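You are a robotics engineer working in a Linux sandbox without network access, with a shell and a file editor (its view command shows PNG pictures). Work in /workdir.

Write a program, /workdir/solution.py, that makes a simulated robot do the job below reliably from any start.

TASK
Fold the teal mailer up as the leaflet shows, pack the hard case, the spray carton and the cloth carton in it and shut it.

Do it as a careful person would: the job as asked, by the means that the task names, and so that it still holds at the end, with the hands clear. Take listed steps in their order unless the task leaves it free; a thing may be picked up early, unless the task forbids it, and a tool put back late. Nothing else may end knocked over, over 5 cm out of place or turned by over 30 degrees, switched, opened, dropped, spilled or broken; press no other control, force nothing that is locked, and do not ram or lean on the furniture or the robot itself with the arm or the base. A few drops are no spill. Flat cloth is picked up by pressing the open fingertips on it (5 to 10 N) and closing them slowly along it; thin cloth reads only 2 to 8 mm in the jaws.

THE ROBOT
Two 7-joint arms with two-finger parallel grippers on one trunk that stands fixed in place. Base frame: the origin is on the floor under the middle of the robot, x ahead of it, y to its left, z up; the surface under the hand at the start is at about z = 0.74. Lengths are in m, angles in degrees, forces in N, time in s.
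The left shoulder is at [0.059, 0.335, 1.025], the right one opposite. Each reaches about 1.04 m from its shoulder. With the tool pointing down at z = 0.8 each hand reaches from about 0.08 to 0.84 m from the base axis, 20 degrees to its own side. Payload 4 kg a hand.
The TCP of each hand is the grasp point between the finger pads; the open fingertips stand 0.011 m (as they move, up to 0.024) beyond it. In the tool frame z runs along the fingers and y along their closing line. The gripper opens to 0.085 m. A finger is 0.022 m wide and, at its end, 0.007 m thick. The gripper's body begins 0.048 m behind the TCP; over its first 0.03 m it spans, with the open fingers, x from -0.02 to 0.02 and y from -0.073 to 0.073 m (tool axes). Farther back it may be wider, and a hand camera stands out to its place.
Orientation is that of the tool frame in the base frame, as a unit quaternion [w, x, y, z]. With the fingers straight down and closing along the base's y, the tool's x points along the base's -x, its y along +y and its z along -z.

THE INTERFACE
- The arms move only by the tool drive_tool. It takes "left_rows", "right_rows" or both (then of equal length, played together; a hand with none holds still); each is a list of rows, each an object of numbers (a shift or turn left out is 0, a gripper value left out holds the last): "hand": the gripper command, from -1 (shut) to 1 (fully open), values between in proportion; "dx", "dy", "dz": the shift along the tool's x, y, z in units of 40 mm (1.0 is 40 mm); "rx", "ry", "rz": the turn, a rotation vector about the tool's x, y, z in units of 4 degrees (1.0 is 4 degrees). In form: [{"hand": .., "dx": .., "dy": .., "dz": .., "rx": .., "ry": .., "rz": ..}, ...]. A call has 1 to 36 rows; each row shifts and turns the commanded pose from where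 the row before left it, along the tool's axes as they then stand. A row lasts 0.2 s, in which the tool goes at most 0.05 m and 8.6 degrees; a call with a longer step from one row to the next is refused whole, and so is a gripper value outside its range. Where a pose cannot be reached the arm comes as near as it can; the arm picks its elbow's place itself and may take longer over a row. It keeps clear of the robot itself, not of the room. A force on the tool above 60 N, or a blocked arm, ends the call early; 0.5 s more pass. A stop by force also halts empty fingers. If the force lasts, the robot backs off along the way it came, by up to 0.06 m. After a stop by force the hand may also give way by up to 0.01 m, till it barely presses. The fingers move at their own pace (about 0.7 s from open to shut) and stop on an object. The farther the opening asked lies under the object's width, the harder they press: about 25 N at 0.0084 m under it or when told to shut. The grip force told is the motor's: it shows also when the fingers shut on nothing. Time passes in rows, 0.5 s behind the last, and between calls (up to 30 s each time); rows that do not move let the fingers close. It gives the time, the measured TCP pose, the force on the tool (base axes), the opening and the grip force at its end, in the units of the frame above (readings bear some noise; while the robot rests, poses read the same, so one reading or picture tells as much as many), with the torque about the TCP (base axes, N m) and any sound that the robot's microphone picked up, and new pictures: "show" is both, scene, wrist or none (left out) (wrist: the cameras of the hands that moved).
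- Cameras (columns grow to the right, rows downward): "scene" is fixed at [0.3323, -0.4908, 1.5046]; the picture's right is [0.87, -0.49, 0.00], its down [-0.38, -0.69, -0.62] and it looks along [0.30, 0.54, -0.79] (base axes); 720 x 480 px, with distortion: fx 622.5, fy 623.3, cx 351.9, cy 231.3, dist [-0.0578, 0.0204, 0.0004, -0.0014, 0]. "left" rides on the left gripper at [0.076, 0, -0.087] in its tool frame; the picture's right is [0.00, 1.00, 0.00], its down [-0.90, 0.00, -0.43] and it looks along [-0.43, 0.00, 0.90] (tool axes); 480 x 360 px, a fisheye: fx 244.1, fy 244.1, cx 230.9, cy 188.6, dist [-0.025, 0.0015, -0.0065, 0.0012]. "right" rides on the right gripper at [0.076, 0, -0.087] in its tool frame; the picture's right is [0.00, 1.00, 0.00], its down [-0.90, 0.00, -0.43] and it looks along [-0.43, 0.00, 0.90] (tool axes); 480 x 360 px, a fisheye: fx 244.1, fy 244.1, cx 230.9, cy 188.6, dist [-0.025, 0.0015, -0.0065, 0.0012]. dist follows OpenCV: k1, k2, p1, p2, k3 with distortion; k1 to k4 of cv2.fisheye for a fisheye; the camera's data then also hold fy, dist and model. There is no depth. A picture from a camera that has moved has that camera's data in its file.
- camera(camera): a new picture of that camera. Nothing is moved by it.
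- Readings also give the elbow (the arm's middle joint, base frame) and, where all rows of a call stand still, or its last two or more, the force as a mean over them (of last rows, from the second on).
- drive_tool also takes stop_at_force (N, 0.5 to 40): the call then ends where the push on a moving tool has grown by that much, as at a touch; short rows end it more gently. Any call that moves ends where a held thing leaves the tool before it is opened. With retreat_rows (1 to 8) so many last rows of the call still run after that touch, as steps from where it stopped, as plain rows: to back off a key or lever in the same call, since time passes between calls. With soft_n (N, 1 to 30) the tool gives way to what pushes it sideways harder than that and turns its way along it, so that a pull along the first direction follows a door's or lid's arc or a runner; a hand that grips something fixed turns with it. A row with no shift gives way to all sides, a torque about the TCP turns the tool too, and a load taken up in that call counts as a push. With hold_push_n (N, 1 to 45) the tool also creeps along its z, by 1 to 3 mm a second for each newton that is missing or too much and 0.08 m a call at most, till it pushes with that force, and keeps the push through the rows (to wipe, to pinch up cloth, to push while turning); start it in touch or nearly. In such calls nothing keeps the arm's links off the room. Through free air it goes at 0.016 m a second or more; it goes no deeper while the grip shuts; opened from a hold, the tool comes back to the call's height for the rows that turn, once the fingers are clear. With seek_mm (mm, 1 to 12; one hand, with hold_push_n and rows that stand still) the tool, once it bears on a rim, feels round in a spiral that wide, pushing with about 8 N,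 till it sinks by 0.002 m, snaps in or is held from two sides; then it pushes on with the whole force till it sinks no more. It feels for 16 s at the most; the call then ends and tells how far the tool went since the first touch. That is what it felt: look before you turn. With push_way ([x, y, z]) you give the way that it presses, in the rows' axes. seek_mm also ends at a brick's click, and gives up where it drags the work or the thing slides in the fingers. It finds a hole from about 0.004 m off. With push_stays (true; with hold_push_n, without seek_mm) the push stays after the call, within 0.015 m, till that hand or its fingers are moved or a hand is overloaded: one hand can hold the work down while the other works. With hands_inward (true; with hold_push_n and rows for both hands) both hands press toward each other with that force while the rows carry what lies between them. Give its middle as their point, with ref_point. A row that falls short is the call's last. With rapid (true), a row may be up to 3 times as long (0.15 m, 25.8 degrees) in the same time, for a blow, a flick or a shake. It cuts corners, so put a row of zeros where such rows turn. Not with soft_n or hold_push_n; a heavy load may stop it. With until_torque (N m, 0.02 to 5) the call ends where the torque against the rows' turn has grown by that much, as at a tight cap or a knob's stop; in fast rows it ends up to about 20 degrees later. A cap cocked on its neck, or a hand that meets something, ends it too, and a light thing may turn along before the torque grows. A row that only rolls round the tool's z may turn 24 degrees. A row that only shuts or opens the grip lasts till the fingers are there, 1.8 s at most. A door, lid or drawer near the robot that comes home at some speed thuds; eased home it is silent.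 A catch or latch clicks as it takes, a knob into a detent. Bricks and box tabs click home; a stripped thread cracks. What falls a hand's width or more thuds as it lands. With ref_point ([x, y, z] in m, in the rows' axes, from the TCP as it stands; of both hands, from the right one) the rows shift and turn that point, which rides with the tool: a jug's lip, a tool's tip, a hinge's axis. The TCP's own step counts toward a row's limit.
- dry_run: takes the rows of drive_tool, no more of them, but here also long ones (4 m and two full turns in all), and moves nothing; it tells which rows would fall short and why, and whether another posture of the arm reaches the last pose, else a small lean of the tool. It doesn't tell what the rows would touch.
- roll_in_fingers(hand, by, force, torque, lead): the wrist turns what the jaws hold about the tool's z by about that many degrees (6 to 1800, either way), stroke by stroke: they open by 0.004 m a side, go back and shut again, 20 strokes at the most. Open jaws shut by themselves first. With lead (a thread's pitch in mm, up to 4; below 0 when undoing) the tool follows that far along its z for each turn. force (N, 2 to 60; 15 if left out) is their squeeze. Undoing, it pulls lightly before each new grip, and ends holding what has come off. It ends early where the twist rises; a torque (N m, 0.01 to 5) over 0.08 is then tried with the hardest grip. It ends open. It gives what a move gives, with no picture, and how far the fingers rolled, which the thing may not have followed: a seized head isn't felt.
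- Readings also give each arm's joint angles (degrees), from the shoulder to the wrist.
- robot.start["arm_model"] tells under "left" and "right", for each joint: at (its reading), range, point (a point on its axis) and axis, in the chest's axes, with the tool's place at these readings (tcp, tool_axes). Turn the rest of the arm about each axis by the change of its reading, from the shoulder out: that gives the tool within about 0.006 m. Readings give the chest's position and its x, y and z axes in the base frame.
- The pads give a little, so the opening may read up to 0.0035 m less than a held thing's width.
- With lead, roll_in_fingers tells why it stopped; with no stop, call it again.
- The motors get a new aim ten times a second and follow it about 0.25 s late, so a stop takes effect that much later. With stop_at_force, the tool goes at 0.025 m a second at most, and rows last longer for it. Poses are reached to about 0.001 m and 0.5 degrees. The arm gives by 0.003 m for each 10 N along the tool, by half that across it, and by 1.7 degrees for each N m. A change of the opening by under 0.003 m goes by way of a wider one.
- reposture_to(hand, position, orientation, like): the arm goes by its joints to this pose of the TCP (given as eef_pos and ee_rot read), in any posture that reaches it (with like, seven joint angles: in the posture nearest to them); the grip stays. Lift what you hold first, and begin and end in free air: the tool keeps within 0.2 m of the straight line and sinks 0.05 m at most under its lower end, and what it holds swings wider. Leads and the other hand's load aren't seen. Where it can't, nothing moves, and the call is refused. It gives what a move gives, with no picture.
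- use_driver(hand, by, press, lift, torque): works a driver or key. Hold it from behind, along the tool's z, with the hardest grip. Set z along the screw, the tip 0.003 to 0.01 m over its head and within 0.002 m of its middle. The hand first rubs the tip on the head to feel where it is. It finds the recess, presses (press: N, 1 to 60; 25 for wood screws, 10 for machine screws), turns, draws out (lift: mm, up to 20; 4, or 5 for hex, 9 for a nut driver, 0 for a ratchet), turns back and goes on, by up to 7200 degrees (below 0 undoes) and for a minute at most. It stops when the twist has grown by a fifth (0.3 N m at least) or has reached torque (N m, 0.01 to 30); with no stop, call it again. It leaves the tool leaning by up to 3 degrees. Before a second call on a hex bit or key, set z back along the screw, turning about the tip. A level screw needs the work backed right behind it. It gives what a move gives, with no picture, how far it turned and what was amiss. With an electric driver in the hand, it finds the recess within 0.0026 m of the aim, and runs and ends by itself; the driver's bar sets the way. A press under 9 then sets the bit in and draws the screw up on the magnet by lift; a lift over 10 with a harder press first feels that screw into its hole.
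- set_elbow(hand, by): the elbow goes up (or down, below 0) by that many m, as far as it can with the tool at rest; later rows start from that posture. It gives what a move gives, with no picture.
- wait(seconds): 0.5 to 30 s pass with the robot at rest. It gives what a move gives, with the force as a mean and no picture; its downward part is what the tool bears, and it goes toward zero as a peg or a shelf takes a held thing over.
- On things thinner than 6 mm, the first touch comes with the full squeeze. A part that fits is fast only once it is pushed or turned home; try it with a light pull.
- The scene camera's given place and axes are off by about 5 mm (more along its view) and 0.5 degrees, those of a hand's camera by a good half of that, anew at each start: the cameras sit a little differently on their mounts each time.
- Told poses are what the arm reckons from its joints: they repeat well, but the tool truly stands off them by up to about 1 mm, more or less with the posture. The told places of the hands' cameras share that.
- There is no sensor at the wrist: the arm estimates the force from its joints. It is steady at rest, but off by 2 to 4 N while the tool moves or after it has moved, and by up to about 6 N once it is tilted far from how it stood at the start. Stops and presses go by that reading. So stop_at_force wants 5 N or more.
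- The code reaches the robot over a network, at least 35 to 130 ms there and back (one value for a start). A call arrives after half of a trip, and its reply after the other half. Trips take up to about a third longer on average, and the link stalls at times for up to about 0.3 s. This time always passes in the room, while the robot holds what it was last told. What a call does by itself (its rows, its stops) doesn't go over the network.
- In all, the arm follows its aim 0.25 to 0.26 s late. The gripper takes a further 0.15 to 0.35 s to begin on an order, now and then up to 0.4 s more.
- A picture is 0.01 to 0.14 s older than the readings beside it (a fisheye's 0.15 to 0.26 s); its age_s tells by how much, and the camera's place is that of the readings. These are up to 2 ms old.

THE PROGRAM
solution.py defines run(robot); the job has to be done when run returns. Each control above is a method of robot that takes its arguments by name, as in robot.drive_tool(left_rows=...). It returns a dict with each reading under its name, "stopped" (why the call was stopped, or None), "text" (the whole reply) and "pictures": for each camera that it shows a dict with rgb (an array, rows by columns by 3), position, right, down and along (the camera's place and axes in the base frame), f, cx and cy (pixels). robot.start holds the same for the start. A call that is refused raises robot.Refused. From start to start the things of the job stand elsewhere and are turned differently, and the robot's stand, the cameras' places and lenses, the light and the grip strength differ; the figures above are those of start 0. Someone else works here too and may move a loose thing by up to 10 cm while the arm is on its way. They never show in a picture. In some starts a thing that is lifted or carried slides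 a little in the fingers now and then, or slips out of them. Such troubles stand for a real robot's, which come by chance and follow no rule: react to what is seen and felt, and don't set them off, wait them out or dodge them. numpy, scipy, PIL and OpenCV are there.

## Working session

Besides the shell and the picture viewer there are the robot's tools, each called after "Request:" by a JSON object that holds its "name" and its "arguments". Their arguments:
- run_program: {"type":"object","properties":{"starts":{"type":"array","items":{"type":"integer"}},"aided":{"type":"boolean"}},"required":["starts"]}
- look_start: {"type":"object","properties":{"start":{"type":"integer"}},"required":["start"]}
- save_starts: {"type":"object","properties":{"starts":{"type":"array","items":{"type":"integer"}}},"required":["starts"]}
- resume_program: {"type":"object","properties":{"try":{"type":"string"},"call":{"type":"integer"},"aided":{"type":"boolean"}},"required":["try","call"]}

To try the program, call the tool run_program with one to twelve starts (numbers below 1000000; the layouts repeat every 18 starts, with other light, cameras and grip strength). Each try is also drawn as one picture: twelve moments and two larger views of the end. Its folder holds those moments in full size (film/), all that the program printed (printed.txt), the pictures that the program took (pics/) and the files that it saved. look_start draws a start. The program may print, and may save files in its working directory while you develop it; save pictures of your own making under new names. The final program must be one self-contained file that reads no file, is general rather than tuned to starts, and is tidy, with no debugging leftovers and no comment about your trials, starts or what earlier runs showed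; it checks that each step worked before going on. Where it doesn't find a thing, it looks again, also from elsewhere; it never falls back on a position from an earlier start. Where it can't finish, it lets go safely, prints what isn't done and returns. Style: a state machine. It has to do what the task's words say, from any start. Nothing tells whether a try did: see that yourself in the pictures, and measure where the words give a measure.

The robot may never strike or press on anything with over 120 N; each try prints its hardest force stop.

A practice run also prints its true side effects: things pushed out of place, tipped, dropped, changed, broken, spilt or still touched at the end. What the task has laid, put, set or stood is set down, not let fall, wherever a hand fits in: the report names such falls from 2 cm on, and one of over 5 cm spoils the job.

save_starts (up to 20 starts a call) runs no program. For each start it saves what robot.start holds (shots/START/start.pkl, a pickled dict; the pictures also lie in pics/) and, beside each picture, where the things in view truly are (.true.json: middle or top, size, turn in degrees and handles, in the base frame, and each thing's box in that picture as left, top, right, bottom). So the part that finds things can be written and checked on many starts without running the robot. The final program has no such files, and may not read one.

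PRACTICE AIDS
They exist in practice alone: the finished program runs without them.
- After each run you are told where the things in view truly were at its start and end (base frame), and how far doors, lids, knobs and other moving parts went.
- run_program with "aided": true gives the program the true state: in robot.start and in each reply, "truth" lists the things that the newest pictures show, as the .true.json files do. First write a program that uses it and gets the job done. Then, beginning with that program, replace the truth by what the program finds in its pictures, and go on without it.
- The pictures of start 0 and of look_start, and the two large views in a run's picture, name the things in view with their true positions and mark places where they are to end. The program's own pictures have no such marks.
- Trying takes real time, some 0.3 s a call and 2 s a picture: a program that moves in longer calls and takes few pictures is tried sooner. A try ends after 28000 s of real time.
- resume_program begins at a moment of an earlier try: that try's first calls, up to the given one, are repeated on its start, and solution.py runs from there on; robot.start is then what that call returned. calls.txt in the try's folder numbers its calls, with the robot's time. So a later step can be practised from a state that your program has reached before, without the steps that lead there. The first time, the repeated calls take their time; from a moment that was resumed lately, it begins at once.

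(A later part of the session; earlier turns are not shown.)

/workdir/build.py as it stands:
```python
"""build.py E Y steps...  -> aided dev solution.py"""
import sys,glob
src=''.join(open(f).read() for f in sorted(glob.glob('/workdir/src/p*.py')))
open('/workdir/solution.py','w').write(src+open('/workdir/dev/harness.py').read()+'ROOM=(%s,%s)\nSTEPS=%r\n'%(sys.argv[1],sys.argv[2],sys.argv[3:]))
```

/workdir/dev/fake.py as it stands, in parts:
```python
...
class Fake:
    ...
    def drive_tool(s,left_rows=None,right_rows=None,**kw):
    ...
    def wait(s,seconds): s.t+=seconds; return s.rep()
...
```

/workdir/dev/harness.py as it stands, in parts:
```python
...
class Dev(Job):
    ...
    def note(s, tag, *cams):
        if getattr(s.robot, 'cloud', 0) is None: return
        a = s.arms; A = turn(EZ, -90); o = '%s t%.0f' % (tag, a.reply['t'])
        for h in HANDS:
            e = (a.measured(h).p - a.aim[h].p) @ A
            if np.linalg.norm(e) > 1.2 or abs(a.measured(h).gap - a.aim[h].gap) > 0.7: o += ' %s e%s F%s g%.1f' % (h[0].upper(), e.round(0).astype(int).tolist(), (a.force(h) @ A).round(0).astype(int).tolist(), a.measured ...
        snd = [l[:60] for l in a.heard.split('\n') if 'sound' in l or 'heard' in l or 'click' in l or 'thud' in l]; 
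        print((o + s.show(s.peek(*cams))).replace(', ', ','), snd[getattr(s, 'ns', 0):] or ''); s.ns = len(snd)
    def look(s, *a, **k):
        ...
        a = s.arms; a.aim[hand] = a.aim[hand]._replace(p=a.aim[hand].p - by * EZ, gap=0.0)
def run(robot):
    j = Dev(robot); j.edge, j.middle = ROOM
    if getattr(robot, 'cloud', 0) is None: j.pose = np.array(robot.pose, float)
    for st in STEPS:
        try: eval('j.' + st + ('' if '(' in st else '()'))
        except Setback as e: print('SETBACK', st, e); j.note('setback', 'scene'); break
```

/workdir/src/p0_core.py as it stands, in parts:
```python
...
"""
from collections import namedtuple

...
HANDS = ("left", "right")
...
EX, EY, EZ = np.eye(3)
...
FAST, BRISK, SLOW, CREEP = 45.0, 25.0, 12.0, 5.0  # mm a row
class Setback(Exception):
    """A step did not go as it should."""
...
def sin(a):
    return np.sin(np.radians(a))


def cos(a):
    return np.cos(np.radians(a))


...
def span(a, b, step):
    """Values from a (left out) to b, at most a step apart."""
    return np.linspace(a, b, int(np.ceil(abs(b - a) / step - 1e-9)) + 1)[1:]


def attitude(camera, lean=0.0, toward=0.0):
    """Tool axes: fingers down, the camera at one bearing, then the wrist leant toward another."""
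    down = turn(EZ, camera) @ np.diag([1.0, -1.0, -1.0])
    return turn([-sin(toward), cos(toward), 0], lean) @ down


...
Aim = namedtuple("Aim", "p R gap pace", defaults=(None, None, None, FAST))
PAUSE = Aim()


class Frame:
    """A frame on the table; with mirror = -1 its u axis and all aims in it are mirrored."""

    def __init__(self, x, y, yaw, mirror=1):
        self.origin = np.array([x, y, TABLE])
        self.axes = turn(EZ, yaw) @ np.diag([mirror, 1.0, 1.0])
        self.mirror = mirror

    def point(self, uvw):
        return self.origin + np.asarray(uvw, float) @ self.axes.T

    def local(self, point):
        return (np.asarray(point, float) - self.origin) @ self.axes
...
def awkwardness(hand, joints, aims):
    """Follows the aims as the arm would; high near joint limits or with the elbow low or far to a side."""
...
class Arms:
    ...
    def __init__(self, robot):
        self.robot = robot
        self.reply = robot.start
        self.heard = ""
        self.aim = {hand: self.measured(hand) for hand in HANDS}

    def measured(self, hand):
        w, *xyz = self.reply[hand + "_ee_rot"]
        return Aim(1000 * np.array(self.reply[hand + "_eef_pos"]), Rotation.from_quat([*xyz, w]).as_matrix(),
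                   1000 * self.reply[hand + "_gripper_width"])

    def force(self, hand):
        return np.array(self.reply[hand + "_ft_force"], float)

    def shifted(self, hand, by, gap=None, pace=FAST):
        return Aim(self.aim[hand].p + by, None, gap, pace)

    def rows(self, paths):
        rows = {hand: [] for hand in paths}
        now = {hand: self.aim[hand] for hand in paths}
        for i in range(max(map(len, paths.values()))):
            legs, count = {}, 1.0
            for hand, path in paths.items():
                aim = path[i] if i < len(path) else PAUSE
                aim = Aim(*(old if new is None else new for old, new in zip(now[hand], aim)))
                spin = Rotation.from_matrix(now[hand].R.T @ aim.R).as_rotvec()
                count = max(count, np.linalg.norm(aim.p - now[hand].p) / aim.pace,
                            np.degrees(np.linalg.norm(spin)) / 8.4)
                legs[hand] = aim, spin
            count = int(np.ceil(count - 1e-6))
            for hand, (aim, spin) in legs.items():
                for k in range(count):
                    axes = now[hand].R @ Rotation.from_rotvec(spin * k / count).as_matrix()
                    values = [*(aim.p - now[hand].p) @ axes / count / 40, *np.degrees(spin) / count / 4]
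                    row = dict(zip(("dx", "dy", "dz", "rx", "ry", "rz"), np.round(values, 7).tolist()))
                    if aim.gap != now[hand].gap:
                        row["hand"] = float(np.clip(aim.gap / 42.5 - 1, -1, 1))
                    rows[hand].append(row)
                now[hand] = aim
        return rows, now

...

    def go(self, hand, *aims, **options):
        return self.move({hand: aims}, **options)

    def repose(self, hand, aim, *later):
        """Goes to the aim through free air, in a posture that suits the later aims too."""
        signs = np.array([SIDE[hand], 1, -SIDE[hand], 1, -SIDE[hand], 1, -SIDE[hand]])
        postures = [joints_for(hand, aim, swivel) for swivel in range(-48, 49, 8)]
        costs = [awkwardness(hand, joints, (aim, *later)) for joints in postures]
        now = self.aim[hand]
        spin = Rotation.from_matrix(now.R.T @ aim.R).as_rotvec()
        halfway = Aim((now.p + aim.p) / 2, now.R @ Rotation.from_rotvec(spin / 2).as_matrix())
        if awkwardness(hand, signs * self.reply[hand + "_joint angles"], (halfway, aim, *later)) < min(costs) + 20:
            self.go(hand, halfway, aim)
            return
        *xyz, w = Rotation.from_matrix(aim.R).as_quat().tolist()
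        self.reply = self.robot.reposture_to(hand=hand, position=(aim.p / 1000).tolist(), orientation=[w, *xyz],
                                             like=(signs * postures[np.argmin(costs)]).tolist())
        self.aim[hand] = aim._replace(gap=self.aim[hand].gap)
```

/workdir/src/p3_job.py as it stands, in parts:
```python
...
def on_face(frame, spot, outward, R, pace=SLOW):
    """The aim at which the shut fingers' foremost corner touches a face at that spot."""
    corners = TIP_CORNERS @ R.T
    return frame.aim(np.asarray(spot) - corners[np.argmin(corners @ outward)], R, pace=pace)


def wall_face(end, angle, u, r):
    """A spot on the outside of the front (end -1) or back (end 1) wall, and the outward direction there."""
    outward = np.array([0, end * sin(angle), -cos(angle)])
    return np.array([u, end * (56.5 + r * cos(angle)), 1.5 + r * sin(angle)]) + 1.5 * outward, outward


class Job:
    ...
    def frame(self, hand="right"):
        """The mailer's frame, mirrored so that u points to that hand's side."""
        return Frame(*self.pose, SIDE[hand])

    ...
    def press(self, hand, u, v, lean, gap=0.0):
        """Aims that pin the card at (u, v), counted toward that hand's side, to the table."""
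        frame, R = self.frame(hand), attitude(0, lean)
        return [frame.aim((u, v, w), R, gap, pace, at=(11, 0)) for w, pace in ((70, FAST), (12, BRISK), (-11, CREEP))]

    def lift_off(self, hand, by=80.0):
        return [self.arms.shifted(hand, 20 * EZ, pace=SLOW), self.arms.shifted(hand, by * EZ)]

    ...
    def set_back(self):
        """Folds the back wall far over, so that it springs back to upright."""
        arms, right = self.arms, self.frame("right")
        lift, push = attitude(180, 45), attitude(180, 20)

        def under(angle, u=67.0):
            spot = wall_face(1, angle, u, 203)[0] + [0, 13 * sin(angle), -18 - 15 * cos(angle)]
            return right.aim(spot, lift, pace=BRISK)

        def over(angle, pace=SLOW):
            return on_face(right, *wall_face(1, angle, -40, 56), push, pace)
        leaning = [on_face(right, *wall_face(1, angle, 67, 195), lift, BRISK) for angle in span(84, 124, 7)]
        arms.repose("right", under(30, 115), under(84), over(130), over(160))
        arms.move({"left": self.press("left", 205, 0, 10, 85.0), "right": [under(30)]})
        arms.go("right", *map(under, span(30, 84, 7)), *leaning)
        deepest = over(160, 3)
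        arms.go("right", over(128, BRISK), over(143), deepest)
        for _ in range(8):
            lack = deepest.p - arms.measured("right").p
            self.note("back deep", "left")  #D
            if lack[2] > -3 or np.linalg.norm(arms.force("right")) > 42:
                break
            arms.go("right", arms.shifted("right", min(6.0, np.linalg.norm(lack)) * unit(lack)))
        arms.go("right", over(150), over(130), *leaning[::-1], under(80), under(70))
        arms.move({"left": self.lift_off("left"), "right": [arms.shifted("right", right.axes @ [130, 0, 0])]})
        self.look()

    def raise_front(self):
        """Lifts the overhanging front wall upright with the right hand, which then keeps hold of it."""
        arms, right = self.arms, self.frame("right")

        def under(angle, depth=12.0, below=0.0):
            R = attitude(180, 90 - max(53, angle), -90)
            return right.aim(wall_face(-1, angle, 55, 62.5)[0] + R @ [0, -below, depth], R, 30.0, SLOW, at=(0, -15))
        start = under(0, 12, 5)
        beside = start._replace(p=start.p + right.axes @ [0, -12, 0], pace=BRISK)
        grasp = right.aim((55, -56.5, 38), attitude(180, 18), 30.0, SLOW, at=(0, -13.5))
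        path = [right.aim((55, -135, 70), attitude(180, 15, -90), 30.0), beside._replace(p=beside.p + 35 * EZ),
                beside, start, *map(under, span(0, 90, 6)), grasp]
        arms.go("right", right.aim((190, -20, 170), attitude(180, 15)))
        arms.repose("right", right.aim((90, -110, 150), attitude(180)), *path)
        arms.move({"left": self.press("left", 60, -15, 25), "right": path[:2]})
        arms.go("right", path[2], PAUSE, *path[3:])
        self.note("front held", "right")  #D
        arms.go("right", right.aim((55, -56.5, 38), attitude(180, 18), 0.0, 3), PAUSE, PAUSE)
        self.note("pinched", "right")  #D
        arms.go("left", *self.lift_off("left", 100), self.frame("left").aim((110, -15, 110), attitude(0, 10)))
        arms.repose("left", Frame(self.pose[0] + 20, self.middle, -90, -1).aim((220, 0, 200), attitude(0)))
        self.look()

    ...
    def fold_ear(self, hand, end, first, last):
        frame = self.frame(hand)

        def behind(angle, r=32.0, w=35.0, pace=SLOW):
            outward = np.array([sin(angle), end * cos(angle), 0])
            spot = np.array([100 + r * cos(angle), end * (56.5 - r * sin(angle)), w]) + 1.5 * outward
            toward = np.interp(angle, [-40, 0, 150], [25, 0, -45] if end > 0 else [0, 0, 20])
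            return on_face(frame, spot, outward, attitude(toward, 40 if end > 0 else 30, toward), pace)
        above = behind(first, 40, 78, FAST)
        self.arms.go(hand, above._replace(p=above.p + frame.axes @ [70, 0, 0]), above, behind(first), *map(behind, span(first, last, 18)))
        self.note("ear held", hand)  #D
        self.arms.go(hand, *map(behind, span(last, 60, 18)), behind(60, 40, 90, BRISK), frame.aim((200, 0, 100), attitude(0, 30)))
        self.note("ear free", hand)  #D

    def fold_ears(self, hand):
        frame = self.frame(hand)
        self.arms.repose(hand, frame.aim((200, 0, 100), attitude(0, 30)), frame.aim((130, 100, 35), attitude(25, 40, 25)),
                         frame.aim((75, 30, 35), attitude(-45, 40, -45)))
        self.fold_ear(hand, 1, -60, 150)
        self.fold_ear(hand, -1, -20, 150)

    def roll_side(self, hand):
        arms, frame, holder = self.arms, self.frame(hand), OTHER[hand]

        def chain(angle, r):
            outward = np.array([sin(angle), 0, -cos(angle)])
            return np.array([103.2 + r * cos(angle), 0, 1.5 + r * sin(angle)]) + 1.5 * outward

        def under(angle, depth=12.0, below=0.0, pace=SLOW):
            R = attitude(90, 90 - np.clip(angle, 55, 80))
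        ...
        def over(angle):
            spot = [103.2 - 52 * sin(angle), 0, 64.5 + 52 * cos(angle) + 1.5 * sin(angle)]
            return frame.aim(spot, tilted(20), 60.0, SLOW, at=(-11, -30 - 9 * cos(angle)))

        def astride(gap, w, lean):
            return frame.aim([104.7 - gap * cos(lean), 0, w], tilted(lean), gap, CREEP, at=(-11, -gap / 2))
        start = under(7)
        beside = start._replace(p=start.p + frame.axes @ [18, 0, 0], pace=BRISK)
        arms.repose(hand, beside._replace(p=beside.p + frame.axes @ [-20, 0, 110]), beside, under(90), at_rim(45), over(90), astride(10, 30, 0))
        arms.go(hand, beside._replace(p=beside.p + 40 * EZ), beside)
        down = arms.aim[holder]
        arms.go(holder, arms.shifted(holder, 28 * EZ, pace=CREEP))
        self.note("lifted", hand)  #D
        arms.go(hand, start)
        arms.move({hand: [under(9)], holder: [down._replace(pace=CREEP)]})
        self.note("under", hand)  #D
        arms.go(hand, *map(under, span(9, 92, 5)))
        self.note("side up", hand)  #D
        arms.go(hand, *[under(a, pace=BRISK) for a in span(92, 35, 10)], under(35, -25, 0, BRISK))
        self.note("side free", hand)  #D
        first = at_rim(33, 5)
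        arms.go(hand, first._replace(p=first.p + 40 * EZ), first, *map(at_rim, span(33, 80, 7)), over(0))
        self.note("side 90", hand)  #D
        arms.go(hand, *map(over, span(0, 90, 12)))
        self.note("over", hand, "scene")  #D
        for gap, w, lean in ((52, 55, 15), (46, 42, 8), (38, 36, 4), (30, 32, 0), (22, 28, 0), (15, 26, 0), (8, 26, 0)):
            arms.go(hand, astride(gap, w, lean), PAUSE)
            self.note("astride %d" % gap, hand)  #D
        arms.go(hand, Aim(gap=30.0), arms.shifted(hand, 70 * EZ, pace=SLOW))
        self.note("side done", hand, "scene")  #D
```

Request:
{"name": "resume_program", "arguments": {"try": "022_start6", "call": 24, "aided": true}}

```text
start 6: the program ran to its end; ended at 78 s after 21 calls; force stops 0; side effects: none; picture: runs/025_start6/film.png
truly, at the start (base frame, m): teal mailer middle [0.55, -0.012, 0.741], turned -74.0 degrees; hard case middle [0.498, 0.383, 0.757], turned 43.0 degrees; teal mailer inside top [0.554, -0.01, 0.743], turned -74.0 degrees; spray carton middle [0.504, -0.275, 0.751], turned 76.0 degrees; cloth carton middle [0.727, -0.183, 0.749], turned -158.0 degrees; teal mailer left inner wall middle [0.492, 0.184, 0.741], turned to 0.0 degrees (shut 90.0, open 0.0); teal mailer left wall top middle [0.502, 0.151, 0.741], turned to 0.0 degrees (shut 90.0, open 0.0); teal mailer left back ear middle [0.598, 0.133, 0.741], turned to 0.0 degrees (shut 90.0, open 0.0); teal mailer left outer wall middle [0.512, 0.118, 0.741], turned to -0.0 degrees (shut 90.0, open 0.0); teal mailer left lid wing middle [0.685, 0.148, 0.741], turned to 0.0 degrees (shut 90.0, open 0.0); teal mailer right front ear middle [0.502, -0.156, 0.741], turned to -0.0 degrees (shut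 90.0, open 0.0); teal mailer right wall top middle [0.598, -0.175, 0.741], turned to 0.0 degrees (shut 90.0, open 0.0); teal mailer right outer wall middle [0.588, -0.141, 0.741], turned to -0.0 degrees (shut 90.0, open 0.0); teal mailer right inner wall middle [0.608, -0.207, 0.741], turned to 0.0 degrees (shut 90.0, open 0.0); teal mailer front wall middle [0.466, -0.036, 0.741], turned to 0.0 degrees (shut 90.0, open 0.0); teal mailer left front ear middle [0.431, 0.084, 0.741], turned to -0.0 degrees (shut 90.0, open 0.0)
truly, at the end (base frame, m): teal mailer middle [0.477, 0.041, 0.741], turned -89.0 degrees; hard case middle [0.498, 0.383, 0.757], turned 43.0 degrees; teal mailer inside top [0.481, 0.041, 0.743], turned -89.0 degrees; spray carton middle [0.504, -0.275, 0.751], turned 76.0 degrees; cloth carton middle [0.727, -0.183, 0.749], turned -158.0 degrees; teal mailer left inner wall middle [0.475, 0.245, 0.742], turned to 0.6 degrees (shut 90.0, open 0.0); teal mailer left wall top middle [0.475, 0.211, 0.742], turned to -0.6 degrees (shut 90.0, open 0.0); teal mailer left outer wall middle [0.476, 0.176, 0.742], turned to 0.1 degrees (shut 90.0, open 0.0); teal mailer left lid wing middle [0.535, 0.157, 0.86], turned to 0.0 degrees (shut 90.0, open 0.0); teal mailer left back ear middle [0.544, 0.165, 0.771], turned to -24.8 degrees (shut 90.0, open 0.0); teal mailer left front ear middle [0.389, 0.165, 0.743], turned to 1.3 degrees (shut 90.0, open 0.0); teal mailer right lid wing middle [0.538, -0.073, 0.86], turned to 0.0 degrees (shut 90.0, open 0.0); teal mailer right back ear middle [0.547, -0.081, 0.771], turned to -24.8 degrees (shut 90.0, open 0.0); teal mailer lid middle [0.537, 0.042, 0.859], turned to 1.5 degrees (shut 90.0, open 0.0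); teal mailer back wall middle [0.535, 0.042, 0.773], turned to 88.0 degrees (shut 90.0, open 0.0); teal mailer tuck flap middle [0.537, 0.042, 0.942], turned to 1.0 degrees (shut 90.0, open 0.0)
truly, parts that move: teal mailer left inner wall turns from 90 (shut) to 0 (open) degrees: 0 at the start, 0 to 0.7 on the way, 0.6 at the end; teal mailer left wall top turns from 90 (shut) to 0 (open) degrees: 0 at the start, -0.6 to 0 on the way, -0.6 at the end; teal mailer left back ear turns from 90 (shut) to 0 (open) degrees: 0 at the start, -45.9 to 0.2 on the way, -24.8 at the end; teal mailer left outer wall turns from 90 (shut) to 0 (open) degrees: -0 at the start, -0 to 0.2 on the way, 0.1 at the end; teal mailer left lid wing turns from 90 (shut) to 0 (open) degrees: 0 at the start, 0 to 0 on the way, 0 at the end; teal mailer right front ear turns from 90 (shut) to 0 (open) degrees: -0 at the start, -0 to -0 on the way, -0 at the end; teal mailer right wall top turns from 90 (shut) to 0 (open) degrees: 0 at the start, 0 to 0 on the way, 0 at the end; teal mailer right outer wall turns from 90 (shut) to 0 (open) degrees: -0 at the start, -0 to -0 on the way, -0 at the end
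look t53 M [478,41,741] -90 0 BW31 FW1 TF1
back deep t66 L e[0,1,13] F[-3,-5,26] g86.1 R e[0,7,11] F[1,6,15] g0.0 M [477,41,741] -89 0 BW142 FW1 LBE-9 LFE1 L1 
back deep t67 L e[0,1,13] F[-3,-5,26] g86.1 R e[0,9,14] F[1,7,18] g0.0 M [477,41,741] -89 0 BW144 FW1 LBE-15 LFE1 L1 
back deep t68 L e[0,1,13] F[-3,-5,26] g86.1 R e[-1,11,17] F[1,9,22] g0.0 M [477,41,741] -89 0 BW147 FW1 LBE-21 LFE1 L1 
back deep t69 L e[0,1,13] F[-3,-5,26] g86.1 R e[-1,13,20] F[3,9,28] g0.0 M [477,41,741] -89 0 BW149 FW1 LBE-28 LFE1 L1 RBE-28 
back deep t70 L e[0,1,13] F[-3,-5,26] g86.1 R e[-1,15,24] F[4,9,33] g0.0 M [477,41,741] -89 0 BW151 FW1 LBE-35 LFE1 L1 RBE-35 
back deep t71 L e[0,1,13] F[-3,-5,26] g86.1 R e[-1,15,25] F[3,10,34] g0.0 M [477,41,741] -89 0 BW154 FW1 LBE-46 LFE1 L1 RBE-46 
look t78 M [477,41,741] -89 0 BW88 LBE-25 LFE1 L2 RBE-25
```

```bash
cd /workdir && python3 - <<'E'
s=open('src/p3_job.py').read()
s=s.replace('''        deepest = over(160, 3)
        arms.go("right", over(128, BRISK), over(143), deepest)
''','''        deepest = over(166, 3)
        arms.go("right", over(128, BRISK), over(143), deepest._replace(p=deepest.p + right.axes @ [0, -10, -16]))
''').replace('> 42:','> 45:')
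s=s.replace('self.fold_ear(hand, 1, -60, 150)','self.fold_ear(hand, 1, -65, 164)').replace('self.fold_ear(hand, -1, -20, 150)','self.fold_ear(hand, -1, -20, 164)').replace('28 * EZ, pace=CREEP','35 * EZ, pace=CREEP')
s=s.replace('''            self.note("back deep", "left")  #D
''','').replace('''        arms.go("right", over(150), over(130)''','''        self.note("back deep", "left")  #D
        arms.go("right", over(150), over(130)''')
for t in ('front held','pinched','down','side up','side free'):
    import re
    s=re.sub(r' *self.note\("%s".*\n'%t,'',s)
s=s.replace('arms.go(hand, Aim(gap=30.0), arms.shifted(hand, 70','arms.go(hand, Aim(gap=50.0), arms.shifted(hand, 70')
open('src/p3_job.py','w').write(s)
E
python3 build.py 400 40 look set_back raise_front to_work 'fold_ears("left")' 'roll_side("left")'
```

```text
(no output)
```

Request:
{"name": "resume_program", "arguments": {"try": "022_start6", "call": 24, "aided": true}}

```text
start 6: the program ran to its end; ended at 161 s after 57 calls; force stops 0; side effects: mo box front is still touched; mo box left side is still touched; mo box left inner is still touched; picture: runs/026_start6/film.png
truly, at the start (base frame, m): teal mailer middle [0.55, -0.012, 0.741], turned -74.0 degrees; hard case middle [0.498, 0.383, 0.757], turned 43.0 degrees; teal mailer inside top [0.554, -0.01, 0.743], turned -74.0 degrees; spray carton middle [0.504, -0.275, 0.751], turned 76.0 degrees; cloth carton middle [0.727, -0.183, 0.749], turned -158.0 degrees; teal mailer left inner wall middle [0.492, 0.184, 0.741], turned to 0.0 degrees (shut 90.0, open 0.0); teal mailer left wall top middle [0.502, 0.151, 0.741], turned to 0.0 degrees (shut 90.0, open 0.0); teal mailer left back ear middle [0.598, 0.133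, 0.741], turned to 0.0 degrees (shut 90.0, open 0.0); teal mailer left outer wall middle [0.512, 0.118, 0.741], turned to -0.0 degrees (shut 90.0, open 0.0); teal mailer left lid wing middle [0.685, 0.148, 0.741], turned to 0.0 degrees (shut 90.0, open 0.0); teal mailer right front ear middle [0.502, -0.156, 0.741], turned to -0.0 degrees (shut 90.0, open 0.0); teal mailer right wall top middle [0.598, -0.175, 0.741], turned to 0.0 degrees (shut 90.0, open 0.0); teal mailer right outer wall middle [0.588, -0.141, 0.741], turned to -0.0 degrees (shut 90.0, open 0.0); teal mailer right inner wall middle [0.608, -0.207, 0.741], turned to 0.0 degrees (shut 90.0, open 0.0); teal mailer front wall middle [0.466, -0.036, 0.741], turned to 0.0 degrees (shut 90.0, open 0.0); teal mailer left front ear middle [0.431, 0.084, 0.741], turned to -0.0 degrees (shut 90.0, open 0.0)
truly, at the end (base frame, m): teal mailer middle [0.51, -0.02, 0.742], turned -90.0 degrees; hard case middle [0.498, 0.383, 0.757], turned 43.0 degrees; teal mailer inside top [0.514, -0.02, 0.743], turned -90.0 degrees; spray carton middle [0.508, -0.301, 0.751], turned 70.0 degrees; cloth carton middle [0.727, -0.183, 0.749], turned -158.0 degrees; teal mailer left wall top middle [0.51, 0.081, 0.806], turned to 58.1 degrees (shut 90.0, open 0.0); teal mailer left inner wall middle [0.51, 0.061, 0.782], turned to 89.1 degrees (shut 90.0, open 0.0); teal mailer left outer wall middle [0.51, 0.084, 0.773], turned to 89.4 degrees (shut 90.0, open 0.0); teal mailer left front ear middle [0.478, 0.08, 0.772], turned to 89.5 degrees (shut 90.0, open 0.0); teal mailer left back ear middle [0.548, 0.079, 0.776], turned to 91.2 degrees (shut 90.0, open 0.0); teal mailer front wall middle [0.453, -0.02, 0.773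], turned to 88.9 degrees (shut 90.0, open 0.0); teal mailer right front ear middle [0.454, -0.145, 0.772], turned to 0.2 degrees (shut 90.0, open 0.0); teal mailer left lid wing middle [0.59, 0.095, 0.858], turned to 1.4 degrees (shut 90.0, open 0.0); teal mailer back wall middle [0.573, -0.02, 0.773], turned to 78.3 degrees (shut 90.0, open 0.0); teal mailer right outer wall middle [0.511, -0.155, 0.742], turned to 0.0 degrees (shut 90.0, open 0.0); teal mailer lid middle [0.591, -0.02, 0.857], turned to 0.4 degrees (shut 90.0, open 0.0)
truly, parts that move: teal mailer left inner wall turns from 90 (shut) to 0 (open) degrees: 0 at the start, 0 to 89.1 on the way, 89.1 at the end; teal mailer left wall top turns from 90 (shut) to 0 (open) degrees: 0 at the start, -0.6 to 68.9 on the way, 58.1 at the end; teal mailer left back ear turns from 90 (shut) to 0 (open) degrees: 0 at the start, -43.7 to 148.7 on the way, 91.2 at the end; teal mailer left outer wall turns from 90 (shut) to 0 (open) degrees: -0 at the start, -0 to 90.4 on the way, 89.4 at the end; teal mailer left lid wing turns from 90 (shut) to 0 (open) degrees: 0 at the start, 0 to 1.4 on the way, 1.4 at the end; teal mailer right front ear turns from 90 (shut) to 0 (open) degrees: -0 at the start, -0 to 0.2 on the way, 0.2 at the end; teal mailer right wall top turns from 90 (shut) to 0 (open) degrees: 0 at the start, 0 to 0.1 on the way, 0 at the end; teal mailer right outer wall turns from 90 (shut) to 0 (open) degrees: -0 at the start, -0.4 to 0.6 on the way, 0 at the end
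look t53 M [478,41,741] -90 0 BW31 FW1 TF1
back deep t70 L e[0,1,13] F[-2,-5,26] g86.1 R e[-1,19,33] F[7,8,47] g0.0 M [477,41,741] -89 0 BW155 FW1 LBE-44 LFE1 L1 RBE-44 
look t78 M [477,41,741] -89 0 BW86 LBE-26 LFE1 L2 RBE-26
look t98 M [478,36,742] -89 0 BW83 FW89 LFE1 RBE-26
look t101 M [510,-20,741] -90 0 BW82 FW89 LFE1 RBE-21
ear held t112 L e[-1,0,0] F[0,-2,1] g0.0 R e[-1,0,7] F[1,-2,15] g2.7 M [510,-20,741] -90 0 BW75 FW89 LBE149 LFE1 LLW1 
ear free t116 R e[-1,1,7] F[1,-2,15] g2.7 M [510,-19,741] -90 0 BW75 FW89 LBE78 LFE1 LLW1 
ear held t122 R e[-1,1,7] F[1,-1,16] g2.7 M [511,-20,741] -90 0 BW75 FW89 LBE78 LFE156 LLW1 
ear free t126 R e[-1,1,7] F[1,-1,16] g2.7 M [511,-19,741] -90 0 BW75 FW89 LBE78 LFE83 LLW1 
lifted t136 R e[1,1,1] F[-2,1,1] g3.2 M [508,-21,757] -90 13 BW77 FW76 LBE78 LFE83 RBE-21 
under t140 R e[0,0,7] F[2,-2,16] g2.7 M [510,-20,741] -90 0 BW77 FW89 LBE78 LFE83 LIW2 LOW6 LWT3 RBE-19 
side 90 t151 R e[0,0,7] F[1,-1,14] g2.7 M [510,-20,741] -90 0 BW77 FW89 LBE88 LFE89 LIW4 LLW1 LOW86 LWT5 
over t153 R e[0,0,7] F[2,-1,15] g2.7 M [510,-20,741] -90 0 BW78 FW89 LBE97 LFE90 LIW25 LLW1 LOW90 LWT66 
astride 52 t155 R e[0,0,7] F[1,-1,15] g2.7 M [510,-20,741] -90 0 BW78 FW89 LBE98 LFE90 LIW36 LLW1 LOW90 LWT69 
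astride 46 t157 R e[0,0,7] F[1,-1,14] g2.7 M [510,-20,741] -90 0 BW78 FW89 LBE95 LFE90 LIW60 LLW1 LOW90 LWT64 
astride 38 t158 L e[-1,0,0] F[-4,-2,2] g37.2 R e[0,0,7] F[1,-1,14] g2.7 M [510,-20,741] -90 0 BW78 FW89 LBE90 LFE89 LIW77 LLW1 LOW88 LWT62 
SETBACK roll_side("left") a move was stopped: stopped in row 2 (left hand): the held thing left the tool; the commanded pose is now the measured one
setback t160 R e[-1,0,7] F[-2,0,1] g2.7 M [510,-20,742] -90 0 BW78 FW89 LBE91 LFE90 LIW89 LLW1 LOW89 LWT58
```

```bash
cd /workdir && python3 - <<'E'
s=open('src/p0_core.py').read()
a=s.index('    def rows(self, paths):'); b=s.index('    def go(self')
s=s[:a]+'''    def steps(self, paths):
        """Cuts the paths, whose aims are reached together, into one set of aims for each row."""
        steps, now = [], {hand: self.aim[hand] for hand in paths}
        for i in range(max(map(len, paths.values()))):
            ends = {hand: Aim(*(old if new is None else new for old, new in zip(now[hand], path[i])))
                    if i < len(path) else now[hand] for hand, path in paths.items()}
            count = int(np.ceil(max(max(np.linalg.norm(end.p - now[hand].p) / end.pace, 1,
                                        np.linalg.norm(spin(now[hand].R, end.R)) / 8.4)
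                                    for hand, end in ends.items()) - 1e-6))
            steps += [{hand: between(now[hand], end, (k + 1) / count) for hand, end in ends.items()}
                      for k in range(count)]
            now = ends
        return steps

    def rows(self, hand, aims):
        rows = []
        for last, aim in zip([self.aim[hand]] + aims, aims):
            values = np.r_[(aim.p - last.p) @ last.R / 40, spin(last.R, aim.R) / 4]
            rows.append(dict(zip(("dx", "dy", "dz", "rx", "ry", "rz"), values.round(7).tolist())))
            if aim.gap != last.gap:
                rows[-1]["hand"] = float(np.clip(aim.gap / 42.5 - 1, -1, 1))
        return rows

    def move(self, paths, **options):
        """Drives the hands through their aims. Returns False if an asked-for touch ended the move."""
        steps = self.steps(paths)
        while steps:
            batch = steps[:36]
            self.reply = self.robot.drive_tool(
                **{hand + "_rows": self.rows(hand, [step[hand] for step in batch]) for hand in paths}, **options)
            self.heard += self.reply["text"]
            stop = self.reply["stopped"]
            if not stop:
                self.aim.update(batch[-1])
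                steps = steps[36:]
                continue
            self.aim.update({hand: self.measured(hand) for hand in HANDS})
            if "left the tool" in stop and not self.carrying:
                # Springy card that gives way between the fingers reads like a thing that has left them.
                steps = steps[int(re.search(r"row (\\d+)", stop).group(1)) - 1:]
                steps = self.steps({hand: [step[hand] for step in steps] for hand in paths})
            elif "stop_at_force" in options and "left the tool" not in stop:
                return False
            else:
                raise Setback(stop)
        for hand in paths:
            miss = np.linalg.norm(self.measured(hand).p - self.aim[hand].p)
            if miss > 5 + np.linalg.norm(self.force(hand)):
                self.aim[hand] = self.measured(hand)._replace(gap=self.aim[hand].gap)
                raise Setback("the %s hand fell short by %.0f mm" % (hand, miss))
        return True

'''+s[b:]
s=s.replace('''PAUSE = Aim()
''','''PAUSE = Aim()


def spin(R, to):
    return np.degrees(Rotation.from_matrix(R.T @ to).as_rotvec())


def between(aim, end, share):
    part = Rotation.from_rotvec(share * np.radians(spin(aim.R, end.R))).as_matrix()
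    return end._replace(p=aim.p + share * (end.p - aim.p), R=aim.R @ part)


def offset(aim, by, pace=FAST):
    return aim._replace(p=aim.p + by, pace=pace)
''').replace('from collections','import re\nfrom collections').replace('''        self.heard = ""
''','''        self.heard = ""
        self.carrying = False
''')
a=s.index('        now = self.aim[hand]\n        spin'); b=s.index('        if awkwardness(hand, signs')
s=s[:a]+'        halfway = between(self.aim[hand], aim, 0.5)\n'+s[b:]
open('src/p0_core.py','w').write(s)
s=open('dev/harness.py').read()
s=s.replace('''def run(robot):''','''    def exp(s):
        arms, right = s.arms, s.frame("right")
        lift, push = attitude(180, 45), attitude(180, 20)
        def under(angle, u=67.0):
            return right.aim(wall_face(1, angle, u, 203)[0] + [0, 13 * sin(angle), -18 - 15 * cos(angle)], lift, pace=BRISK)
        def over(angle, pace=SLOW): return on_face(right, *wall_face(1, angle, -40, 56), push, pace)
        leaning = [on_face(right, *wall_face(1, angle, 67, 195), lift, BRISK) for angle in span(84, 124, 7)]
        arms.repose("right", under(30, 115), under(84), over(130), over(160))
        arms.move({"left": s.press("left", 205, 0, 10, 85.0), "right": [under(30)]})
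        up = list(map(under, span(30, 84, 7)))
        for a, t in ((138, 0), (138, 15), (138, 0), (165, 10)):
            arms.go("right", *up[2:], *leaning, over(128, BRISK), over(138), over(a, 3))
            s.note('held', 'left')
            if t: arms.reply = s.robot.wait(seconds=t); s.note('after', 'left')
            arms.go("right", over(130), *leaning[::-1], *up[:1:-1]); s.note('  free', 'left')
def run(robot):''')
open('dev/harness.py','w').write(s)
E
python3 build.py 400 40 look exp
```

```text
(no output)
```

Request:
{"name": "resume_program", "arguments": {"try": "022_start6", "call": 24, "aided": true}}

```text
start 6: the program ran to its end; ended at 131 s after 24 calls; force stops 0; side effects: mo box left inner is still touched; picture: runs/027_start6/film.png
truly, at the start (base frame, m): teal mailer middle [0.55, -0.012, 0.741], turned -74.0 degrees; hard case middle [0.498, 0.383, 0.757], turned 43.0 degrees; teal mailer inside top [0.554, -0.01, 0.743], turned -74.0 degrees; spray carton middle [0.504, -0.275, 0.751], turned 76.0 degrees; cloth carton middle [0.727, -0.183, 0.749], turned -158.0 degrees; teal mailer left inner wall middle [0.492, 0.184, 0.741], turned to 0.0 degrees (shut 90.0, open 0.0); teal mailer left wall top middle [0.502, 0.151, 0.741], turned to 0.0 degrees (shut 90.0, open 0.0); teal mailer left back ear middle [0.598, 0.133, 0.741], turned to 0.0 degrees (shut 90.0, open 0.0); teal mailer left outer wall middle [0.512, 0.118, 0.741], turned to -0.0 degrees (shut 90.0, open 0.0); teal mailer left lid wing middle [0.685, 0.148, 0.741], turned to 0.0 degrees (shut 90.0, open 0.0); teal mailer right front ear middle [0.502, -0.156, 0.741], turned to -0.0 degrees (shut 90.0, open 0.0); teal mailer right wall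 top middle [0.598, -0.175, 0.741], turned to 0.0 degrees (shut 90.0, open 0.0); teal mailer right outer wall middle [0.588, -0.141, 0.741], turned to -0.0 degrees (shut 90.0, open 0.0); teal mailer right inner wall middle [0.608, -0.207, 0.741], turned to 0.0 degrees (shut 90.0, open 0.0); teal mailer front wall middle [0.466, -0.036, 0.741], turned to 0.0 degrees (shut 90.0, open 0.0); teal mailer left front ear middle [0.431, 0.084, 0.741], turned to -0.0 degrees (shut 90.0, open 0.0)
truly, at the end (base frame, m): teal mailer middle [0.477, 0.041, 0.742], turned -90.0 degrees; hard case middle [0.498, 0.383, 0.757], turned 43.0 degrees; teal mailer inside top [0.481, 0.041, 0.743], turned -90.0 degrees; spray carton middle [0.504, -0.275, 0.751], turned 76.0 degrees; cloth carton middle [0.727, -0.183, 0.749], turned -158.0 degrees; teal mailer left inner wall middle [0.475, 0.245, 0.741], turned to 0.7 degrees (shut 90.0, open 0.0); teal mailer left wall top middle [0.476, 0.211, 0.741], turned to -0.6 degrees (shut 90.0, open 0.0); teal mailer left outer wall middle [0.476, 0.176, 0.742], turned to -0.0 degrees (shut 90.0, open 0.0); teal mailer left back ear middle [0.541, 0.165, 0.772], turned to -20.6 degrees (shut 90.0, open 0.0); teal mailer left front ear middle [0.389, 0.165, 0.743], turned to 1.2 degrees (shut 90.0, open 0.0); teal mailer left lid wing middle [0.53, 0.157, 0.86], turned to 0.0 degrees (shut 90.0, open 0.0); teal mailer right lid wing middle [0.532, -0.074, 0.86], turned to 0.0 degrees (shut 90.0, open 0.0); teal mailer lid middle [0.531, 0.042, 0.859], turned to 1.5 degrees (shut 90.0, open 0.0); teal mailer right back ear middle [0.543, -0.082, 0.772], turned to -20.6 degrees (shut 90.0, open 0.0); teal mailer tuck flap middle [0.527,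 0.042, 0.942], turned to 1.0 degrees (shut 90.0, open 0.0); teal mailer back wall middle [0.533, 0.042, 0.773], turned to 90.7 degrees (shut 90.0, open 0.0)
truly, parts that move: teal mailer left inner wall turns from 90 (shut) to 0 (open) degrees: 0 at the start, 0 to 0.7 on the way, 0.7 at the end; teal mailer left wall top turns from 90 (shut) to 0 (open) degrees: 0 at the start, -0.6 to 0 on the way, -0.6 at the end; teal mailer left back ear turns from 90 (shut) to 0 (open) degrees: 0 at the start, -45.2 to 0.2 on the way, -20.6 at the end; teal mailer left outer wall turns from 90 (shut) to 0 (open) degrees: -0 at the start, -0.1 to 0.2 on the way, -0 at the end; teal mailer left lid wing turns from 90 (shut) to 0 (open) degrees: 0 at the start, 0 to 0 on the way, 0 at the end; teal mailer right front ear turns from 90 (shut) to 0 (open) degrees: -0 at the start, -0 to -0 on the way, -0 at the end; teal mailer right wall top turns from 90 (shut) to 0 (open) degrees: 0 at the start, 0 to 0 on the way, 0 at the end; teal mailer right outer wall turns from 90 (shut) to 0 (open) degrees: -0 at the start, -0 to -0 on the way, -0 at the end
look t53 M [478,41,741] -90 0 BW31 FW1 TF1
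held t65 L e[0,1,13] F[-3,-6,27] g86.1 R e[0,2,1] F[-3,5,2] g0.0 M [478,41,742] -89 0 BW132 FW1 LBE-1 LFE1 L2 
  free t70 L e[0,1,13] F[-2,-5,26] g86.1 M [477,41,742] -89 0 BW64 LBE-1 LFE1 L1 TF2 
held t75 L e[0,1,13] F[-2,-4,27] g86.1 R e[0,1,1] F[-2,4,1] g0.0 M [477,41,742] -89 0 BW133 FW1 LBE-1 LFE1 L1 TF1 
after t91 L e[0,1,13] F[-2,-4,27] g86.1 M [477,41,742] -89 0 BW133 FW1 LBE-1 LFE1 L1 TF1 
  free t96 L e[0,1,13] F[-2,-3,27] g86.3 M [477,41,742] -89 0 BW76 LBE-1 LFE1 L1 TF1 
held t102 L e[0,1,13] F[-2,-2,27] g86.3 M [477,41,742] -89 0 BW134 FW1 LBE-1 LFE1 L1 TF1 
  free t106 L e[0,1,13] F[0,-2,26] g86.3 M [477,41,742] -89 0 BW76 LBE-1 LFE1 L1 TF1 
held t114 L e[0,1,13] F[0,-2,25] g86.3 R e[0,7,14] F[3,5,21] g0.0 M [477,41,741] -89 0 BW143 FW1 LBE-12 LFE1 L1 TF1 
after t124 L e[0,1,13] F[0,-2,25] g86.3 R e[0,3,7] F[2,4,14] g0.0 M [477,41,741] -90 0 BW153 FW1 LBE-45 LFE1 L1 RBE-45 TF1 
  free t130 L e[0,1,13] F[0,-3,26] g86.3 M [477,41,742] -90 0 BW91 LBE-21 LFE1 L2 RBE-21
```

```bash
cd /workdir
python3 - <<'E'
import re
s=open('src/p0_core.py').read()
s=s.replace('''    def repose(''','''    def wait(self, seconds):
        self.reply = self.robot.wait(seconds=seconds)
        self.heard += self.reply["text"]

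    def repose(''')
open('src/p0_core.py','w').write(s)
s=open('dev/harness.py').read()
s=s[:s.index('    def exp(s)')]+s[s.index('def run(robot)'):]
open('dev/harness.py','w').write(s)
s=open('src/p3_job.py').read()
a=s.index('        deepest = over(166, 3)'); b=s.index('        self.note("back deep"')
s=s[:a]+'''        arms.go("right", over(128, BRISK), over(143), over(170, 3))
        arms.wait(6)
        arms.go("right", over(177, 3))
        arms.wait(12)
'''+s[b:]
s=s.replace('r=32.0, w=35.0','r=32.0, w=28.0').replace('''        self.note("ear held", hand)  #D
''','''        self.arms.wait(4)
        self.note("ear held", hand)  #D
''').replace('-65, 164)','-70, 160)').replace('-20, 164)','-20, 156)')
s=s.replace('''    def roll_side(''','''    def hand_over(self):
        arms, left = self.arms, self.frame("left")
        grasp = left.aim((50, -57.5, 38), attitude(0, 18), 0.0, SLOW)
        arms.repose("left", offset(grasp, left.axes @ [25, -10, 60])._replace(gap=35.0), grasp)
        arms.go("left", Aim(gap=35.0), grasp._replace(gap=35.0), PAUSE, grasp, offset(grasp, -6 * EZ, CREEP))
        arms.go("right", Aim(gap=35.0), *self.lift_off("right", 70), arms.shifted("right", left.axes @ [-110, 0, 70], 0.0))
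        self.look()

    def roll_side(''')
s=s.replace('''            arms.go(hand, astride(gap, w, lean), PAUSE)
''','''            arms.go(hand, astride(gap, w, lean), PAUSE, PAUSE)
''')
for t in ('lifted','under'): s=re.sub(r' *self.note\("%s".*\n'%t,'',s)
open('src/p3_job.py','w').write(s)
E
python3 build.py 400 40 look set_back raise_front to_work 'fold_ears("left")' 'roll_side("left")'
```

```text
(no output)
```

Request:
{"name": "resume_program", "arguments": {"try": "022_start6", "call": 24, "aided": true}}

```text
start 6: the program ran to its end; ended at 195 s after 67 calls; force stops 0; side effects: none; picture: runs/028_start6/film.png
truly, at the start (base frame, m): teal mailer middle [0.55, -0.012, 0.741], turned -74.0 degrees; hard case middle [0.498, 0.383, 0.757], turned 43.0 degrees; teal mailer inside top [0.554, -0.01, 0.743], turned -74.0 degrees; spray carton middle [0.504, -0.275, 0.751], turned 76.0 degrees; cloth carton middle [0.727, -0.183, 0.749], turned -158.0 degrees; teal mailer left inner wall middle [0.492, 0.184, 0.741], turned to 0.0 degrees (shut 90.0, open 0.0); teal mailer left wall top middle [0.502, 0.151, 0.741], turned to 0.0 degrees (shut 90.0, open 0.0); teal mailer left back ear middle [0.598, 0.133, 0.741], turned to 0.0 degrees (shut 90.0, open 0.0); teal mailer left outer wall middle [0.512, 0.118, 0.741], turned to -0.0 degrees (shut 90.0, open 0.0); teal mailer left lid wing middle [0.685, 0.148, 0.741], turned to 0.0 degrees (shut 90.0, open 0.0); teal mailer right front ear middle [0.502, -0.156, 0.741], turned to -0.0 degrees (shut 90.0, open 0.0); teal mailer right wall top middle [0.598, -0.175, 0.741], turned to 0.0 degrees (shut 90.0, open 0.0); teal mailer right outer wall middle [0.588, -0.141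, 0.741], turned to -0.0 degrees (shut 90.0, open 0.0); teal mailer right inner wall middle [0.608, -0.207, 0.741], turned to 0.0 degrees (shut 90.0, open 0.0); teal mailer front wall middle [0.466, -0.036, 0.741], turned to 0.0 degrees (shut 90.0, open 0.0); teal mailer left front ear middle [0.431, 0.084, 0.741], turned to -0.0 degrees (shut 90.0, open 0.0)
truly, at the end (base frame, m): teal mailer middle [0.558, -0.109, 0.744], turned -39.0 degrees; hard case middle [0.498, 0.383, 0.757], turned 43.0 degrees; cloth carton middle [0.757, -0.157, 0.749], turned -130.0 degrees; teal mailer left back ear middle [0.502, 0.021, 0.77], turned to -10.6 degrees (shut 90.0, open 0.0); teal mailer left lid wing middle [0.515, 0.022, 0.858], turned to -0.3 degrees (shut 90.0, open 0.0); teal mailer left outer wall middle [0.452, -0.025, 0.744], turned to 0.6 degrees (shut 90.0, open 0.0); teal mailer left wall top middle [0.425, -0.003, 0.745], turned to 0.7 degrees (shut 90.0, open 0.0); teal mailer left inner wall middle [0.398, 0.019, 0.746], turned to 0.5 degrees (shut 90.0, open 0.0); teal mailer back wall middle [0.596, -0.061, 0.773], turned to 82.9 degrees (shut 90.0, open 0.0); teal mailer left front ear middle [0.406, -0.098, 0.745], turned to 1.1 degrees (shut 90.0, open 0.0); teal mailer lid middle [0.605, -0.05, 0.858], turned to 0.8 degrees (shut 90.0, open 0.0); teal mailer front wall middle [0.503, -0.177, 0.744], turned to -7.6 degrees (shut 90.0, open 0.0); teal mailer tuck flap middle [0.613, -0.04, 0.94], turned to 1.0 degrees (shut 90.0, open 0.0); teal mailer right back ear middle [0.699, -0.125, 0.769], turned to -35.7 degrees (shut 90.0, open 0.0); teal mailer right lid wing middle [0.695, -0.122, 0.858], turned to 0.0 degrees (shut 90.0, open 0.0); teal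 mailer right outer wall middle [0.663, -0.193, 0.744], turned to -0.0 degrees (shut 90.0, open 0.0)
truly, parts that move: teal mailer left inner wall turns from 90 (shut) to 0 (open) degrees: 0 at the start, 0 to 0.7 on the way, 0.5 at the end; teal mailer left wall top turns from 90 (shut) to 0 (open) degrees: 0 at the start, -0.6 to 1 on the way, 0.7 at the end; teal mailer left back ear turns from 90 (shut) to 0 (open) degrees: 0 at the start, -76 to 7.3 on the way, -10.6 at the end; teal mailer left outer wall turns from 90 (shut) to 0 (open) degrees: -0 at the start, -0.1 to 0.8 on the way, 0.6 at the end; teal mailer left lid wing turns from 90 (shut) to 0 (open) degrees: 0 at the start, -0.3 to 1.2 on the way, -0.3 at the end; teal mailer right front ear turns from 90 (shut) to 0 (open) degrees: -0 at the start, -0 to 0.2 on the way, 0.2 at the end; teal mailer right wall top turns from 90 (shut) to 0 (open) degrees: 0 at the start, 0 to 0 on the way, -0 at the end; teal mailer right outer wall turns from 90 (shut) to 0 (open) degrees: -0 at the start, -0 to 0.5 on the way, -0 at the end
look t53 M [478,41,741] -90 0 BW31 FW1 TF1
back deep t88 L e[0,1,13] F[-2,-5,27] g86.1 R e[-2,5,11] F[1,2,17] g0.0 M [477,41,741] -89 0 BW162 FW1 LBE-76 LFE1 L2 RBE-76 
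look t96 M [477,41,741] -89 0 BW100 LBE-43 LFE1 L2 RBE-43
look t116 M [449,-48,742] -83 0 BW88 FW-9 LBE-43 LFE1
look t119 M [471,-35,743] -88 1 BW81 FW-9 LBE-36 LFE1 RBE-38
ear held t134 L e[-2,0,1] F[-5,-1,5] g0.0 M [535,-96,744] -43 3 BW82 FW-8 LBE7 LFE1 LLW1 RBE-34 
ear free t138 M [538,-93,744] -41 3 BW82 FW-8 LBE-5 LFE1 LLW1 RBE-34 
ear held t149 M [538,-93,744] -41 3 BW82 FW-8 LBE-5 LFE1 LLW1 RBE-34 
ear free t153 M [538,-93,744] -41 3 BW82 FW-8 LBE-5 LFE1 LLW1 RBE-34 
side 90 t179 M [538,-94,744] -41 3 BW82 FW-8 LBE-5 LFE1 LLW1 RBE-35 
over t181 L e[-2,0,1] F[-3,-1,2] g60.5 R e[2,1,-2] F[2,2,-2] g0.0 M [557,-106,744] -39 3 BW84 FW-8 LBE-9 LFE1 RBE-36 
astride 52 t183 L e[-2,1,4] F[-6,1,6] g52.5 R e[4,-1,-5] F[4,0,-6] g0.0 M [557,-106,744] -39 3 BW84 FW-8 LBE-9 LFE1 RBE-36 
astride 46 t185 L e[-3,4,6] F[-8,3,14] g46.0 R e[6,-3,-9] F[7,-2,-13] g0.0 M [557,-106,744] -39 3 BW84 FW-8 LBE-9 LFE1 RBE-36 
astride 38 t186 L e[-4,3,5] F[-8,3,12] g38.0 R e[5,-3,-7] F[8,-4,-11] g0.0 M [557,-106,744] -39 3 BW84 FW-8 LBE-9 LFE1 RBE-36 
astride 30 t188 L e[-3,3,8] F[-8,1,15] g30.0 R e[6,-3,-8] F[9,-2,-14] g0.0 M [557,-106,744] -39 3 BW84 FW-8 LBE-9 LFE1 RBE-36 
astride 22 t189 L e[-1,4,9] F[-8,1,18] g22.1 R e[6,-3,-10] F[7,-2,-17] g0.0 M [557,-106,744] -39 3 BW84 FW-8 LBE-11 LFE1 RBE-36 
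astride 15 t191 L e[0,3,10] F[-7,0,19] g14.7 R e[5,-3,-11] F[6,-2,-19] g0.0 M [557,-106,744] -39 3 BW84 FW-8 LBE-11 LFE1 RBE-36 
astride 8 t192 L e[1,3,10] F[-6,1,19] g8.0 R e[4,-3,-11] F[4,-3,-19] g0.0 M [557,-106,744] -39 3 BW84 FW-8 LBE-11 LFE1 RBE-36 
side done t195 M [558,-109,744] -39 3 BW83 FW-8 LBE-11 LFE1 RBE-36
```

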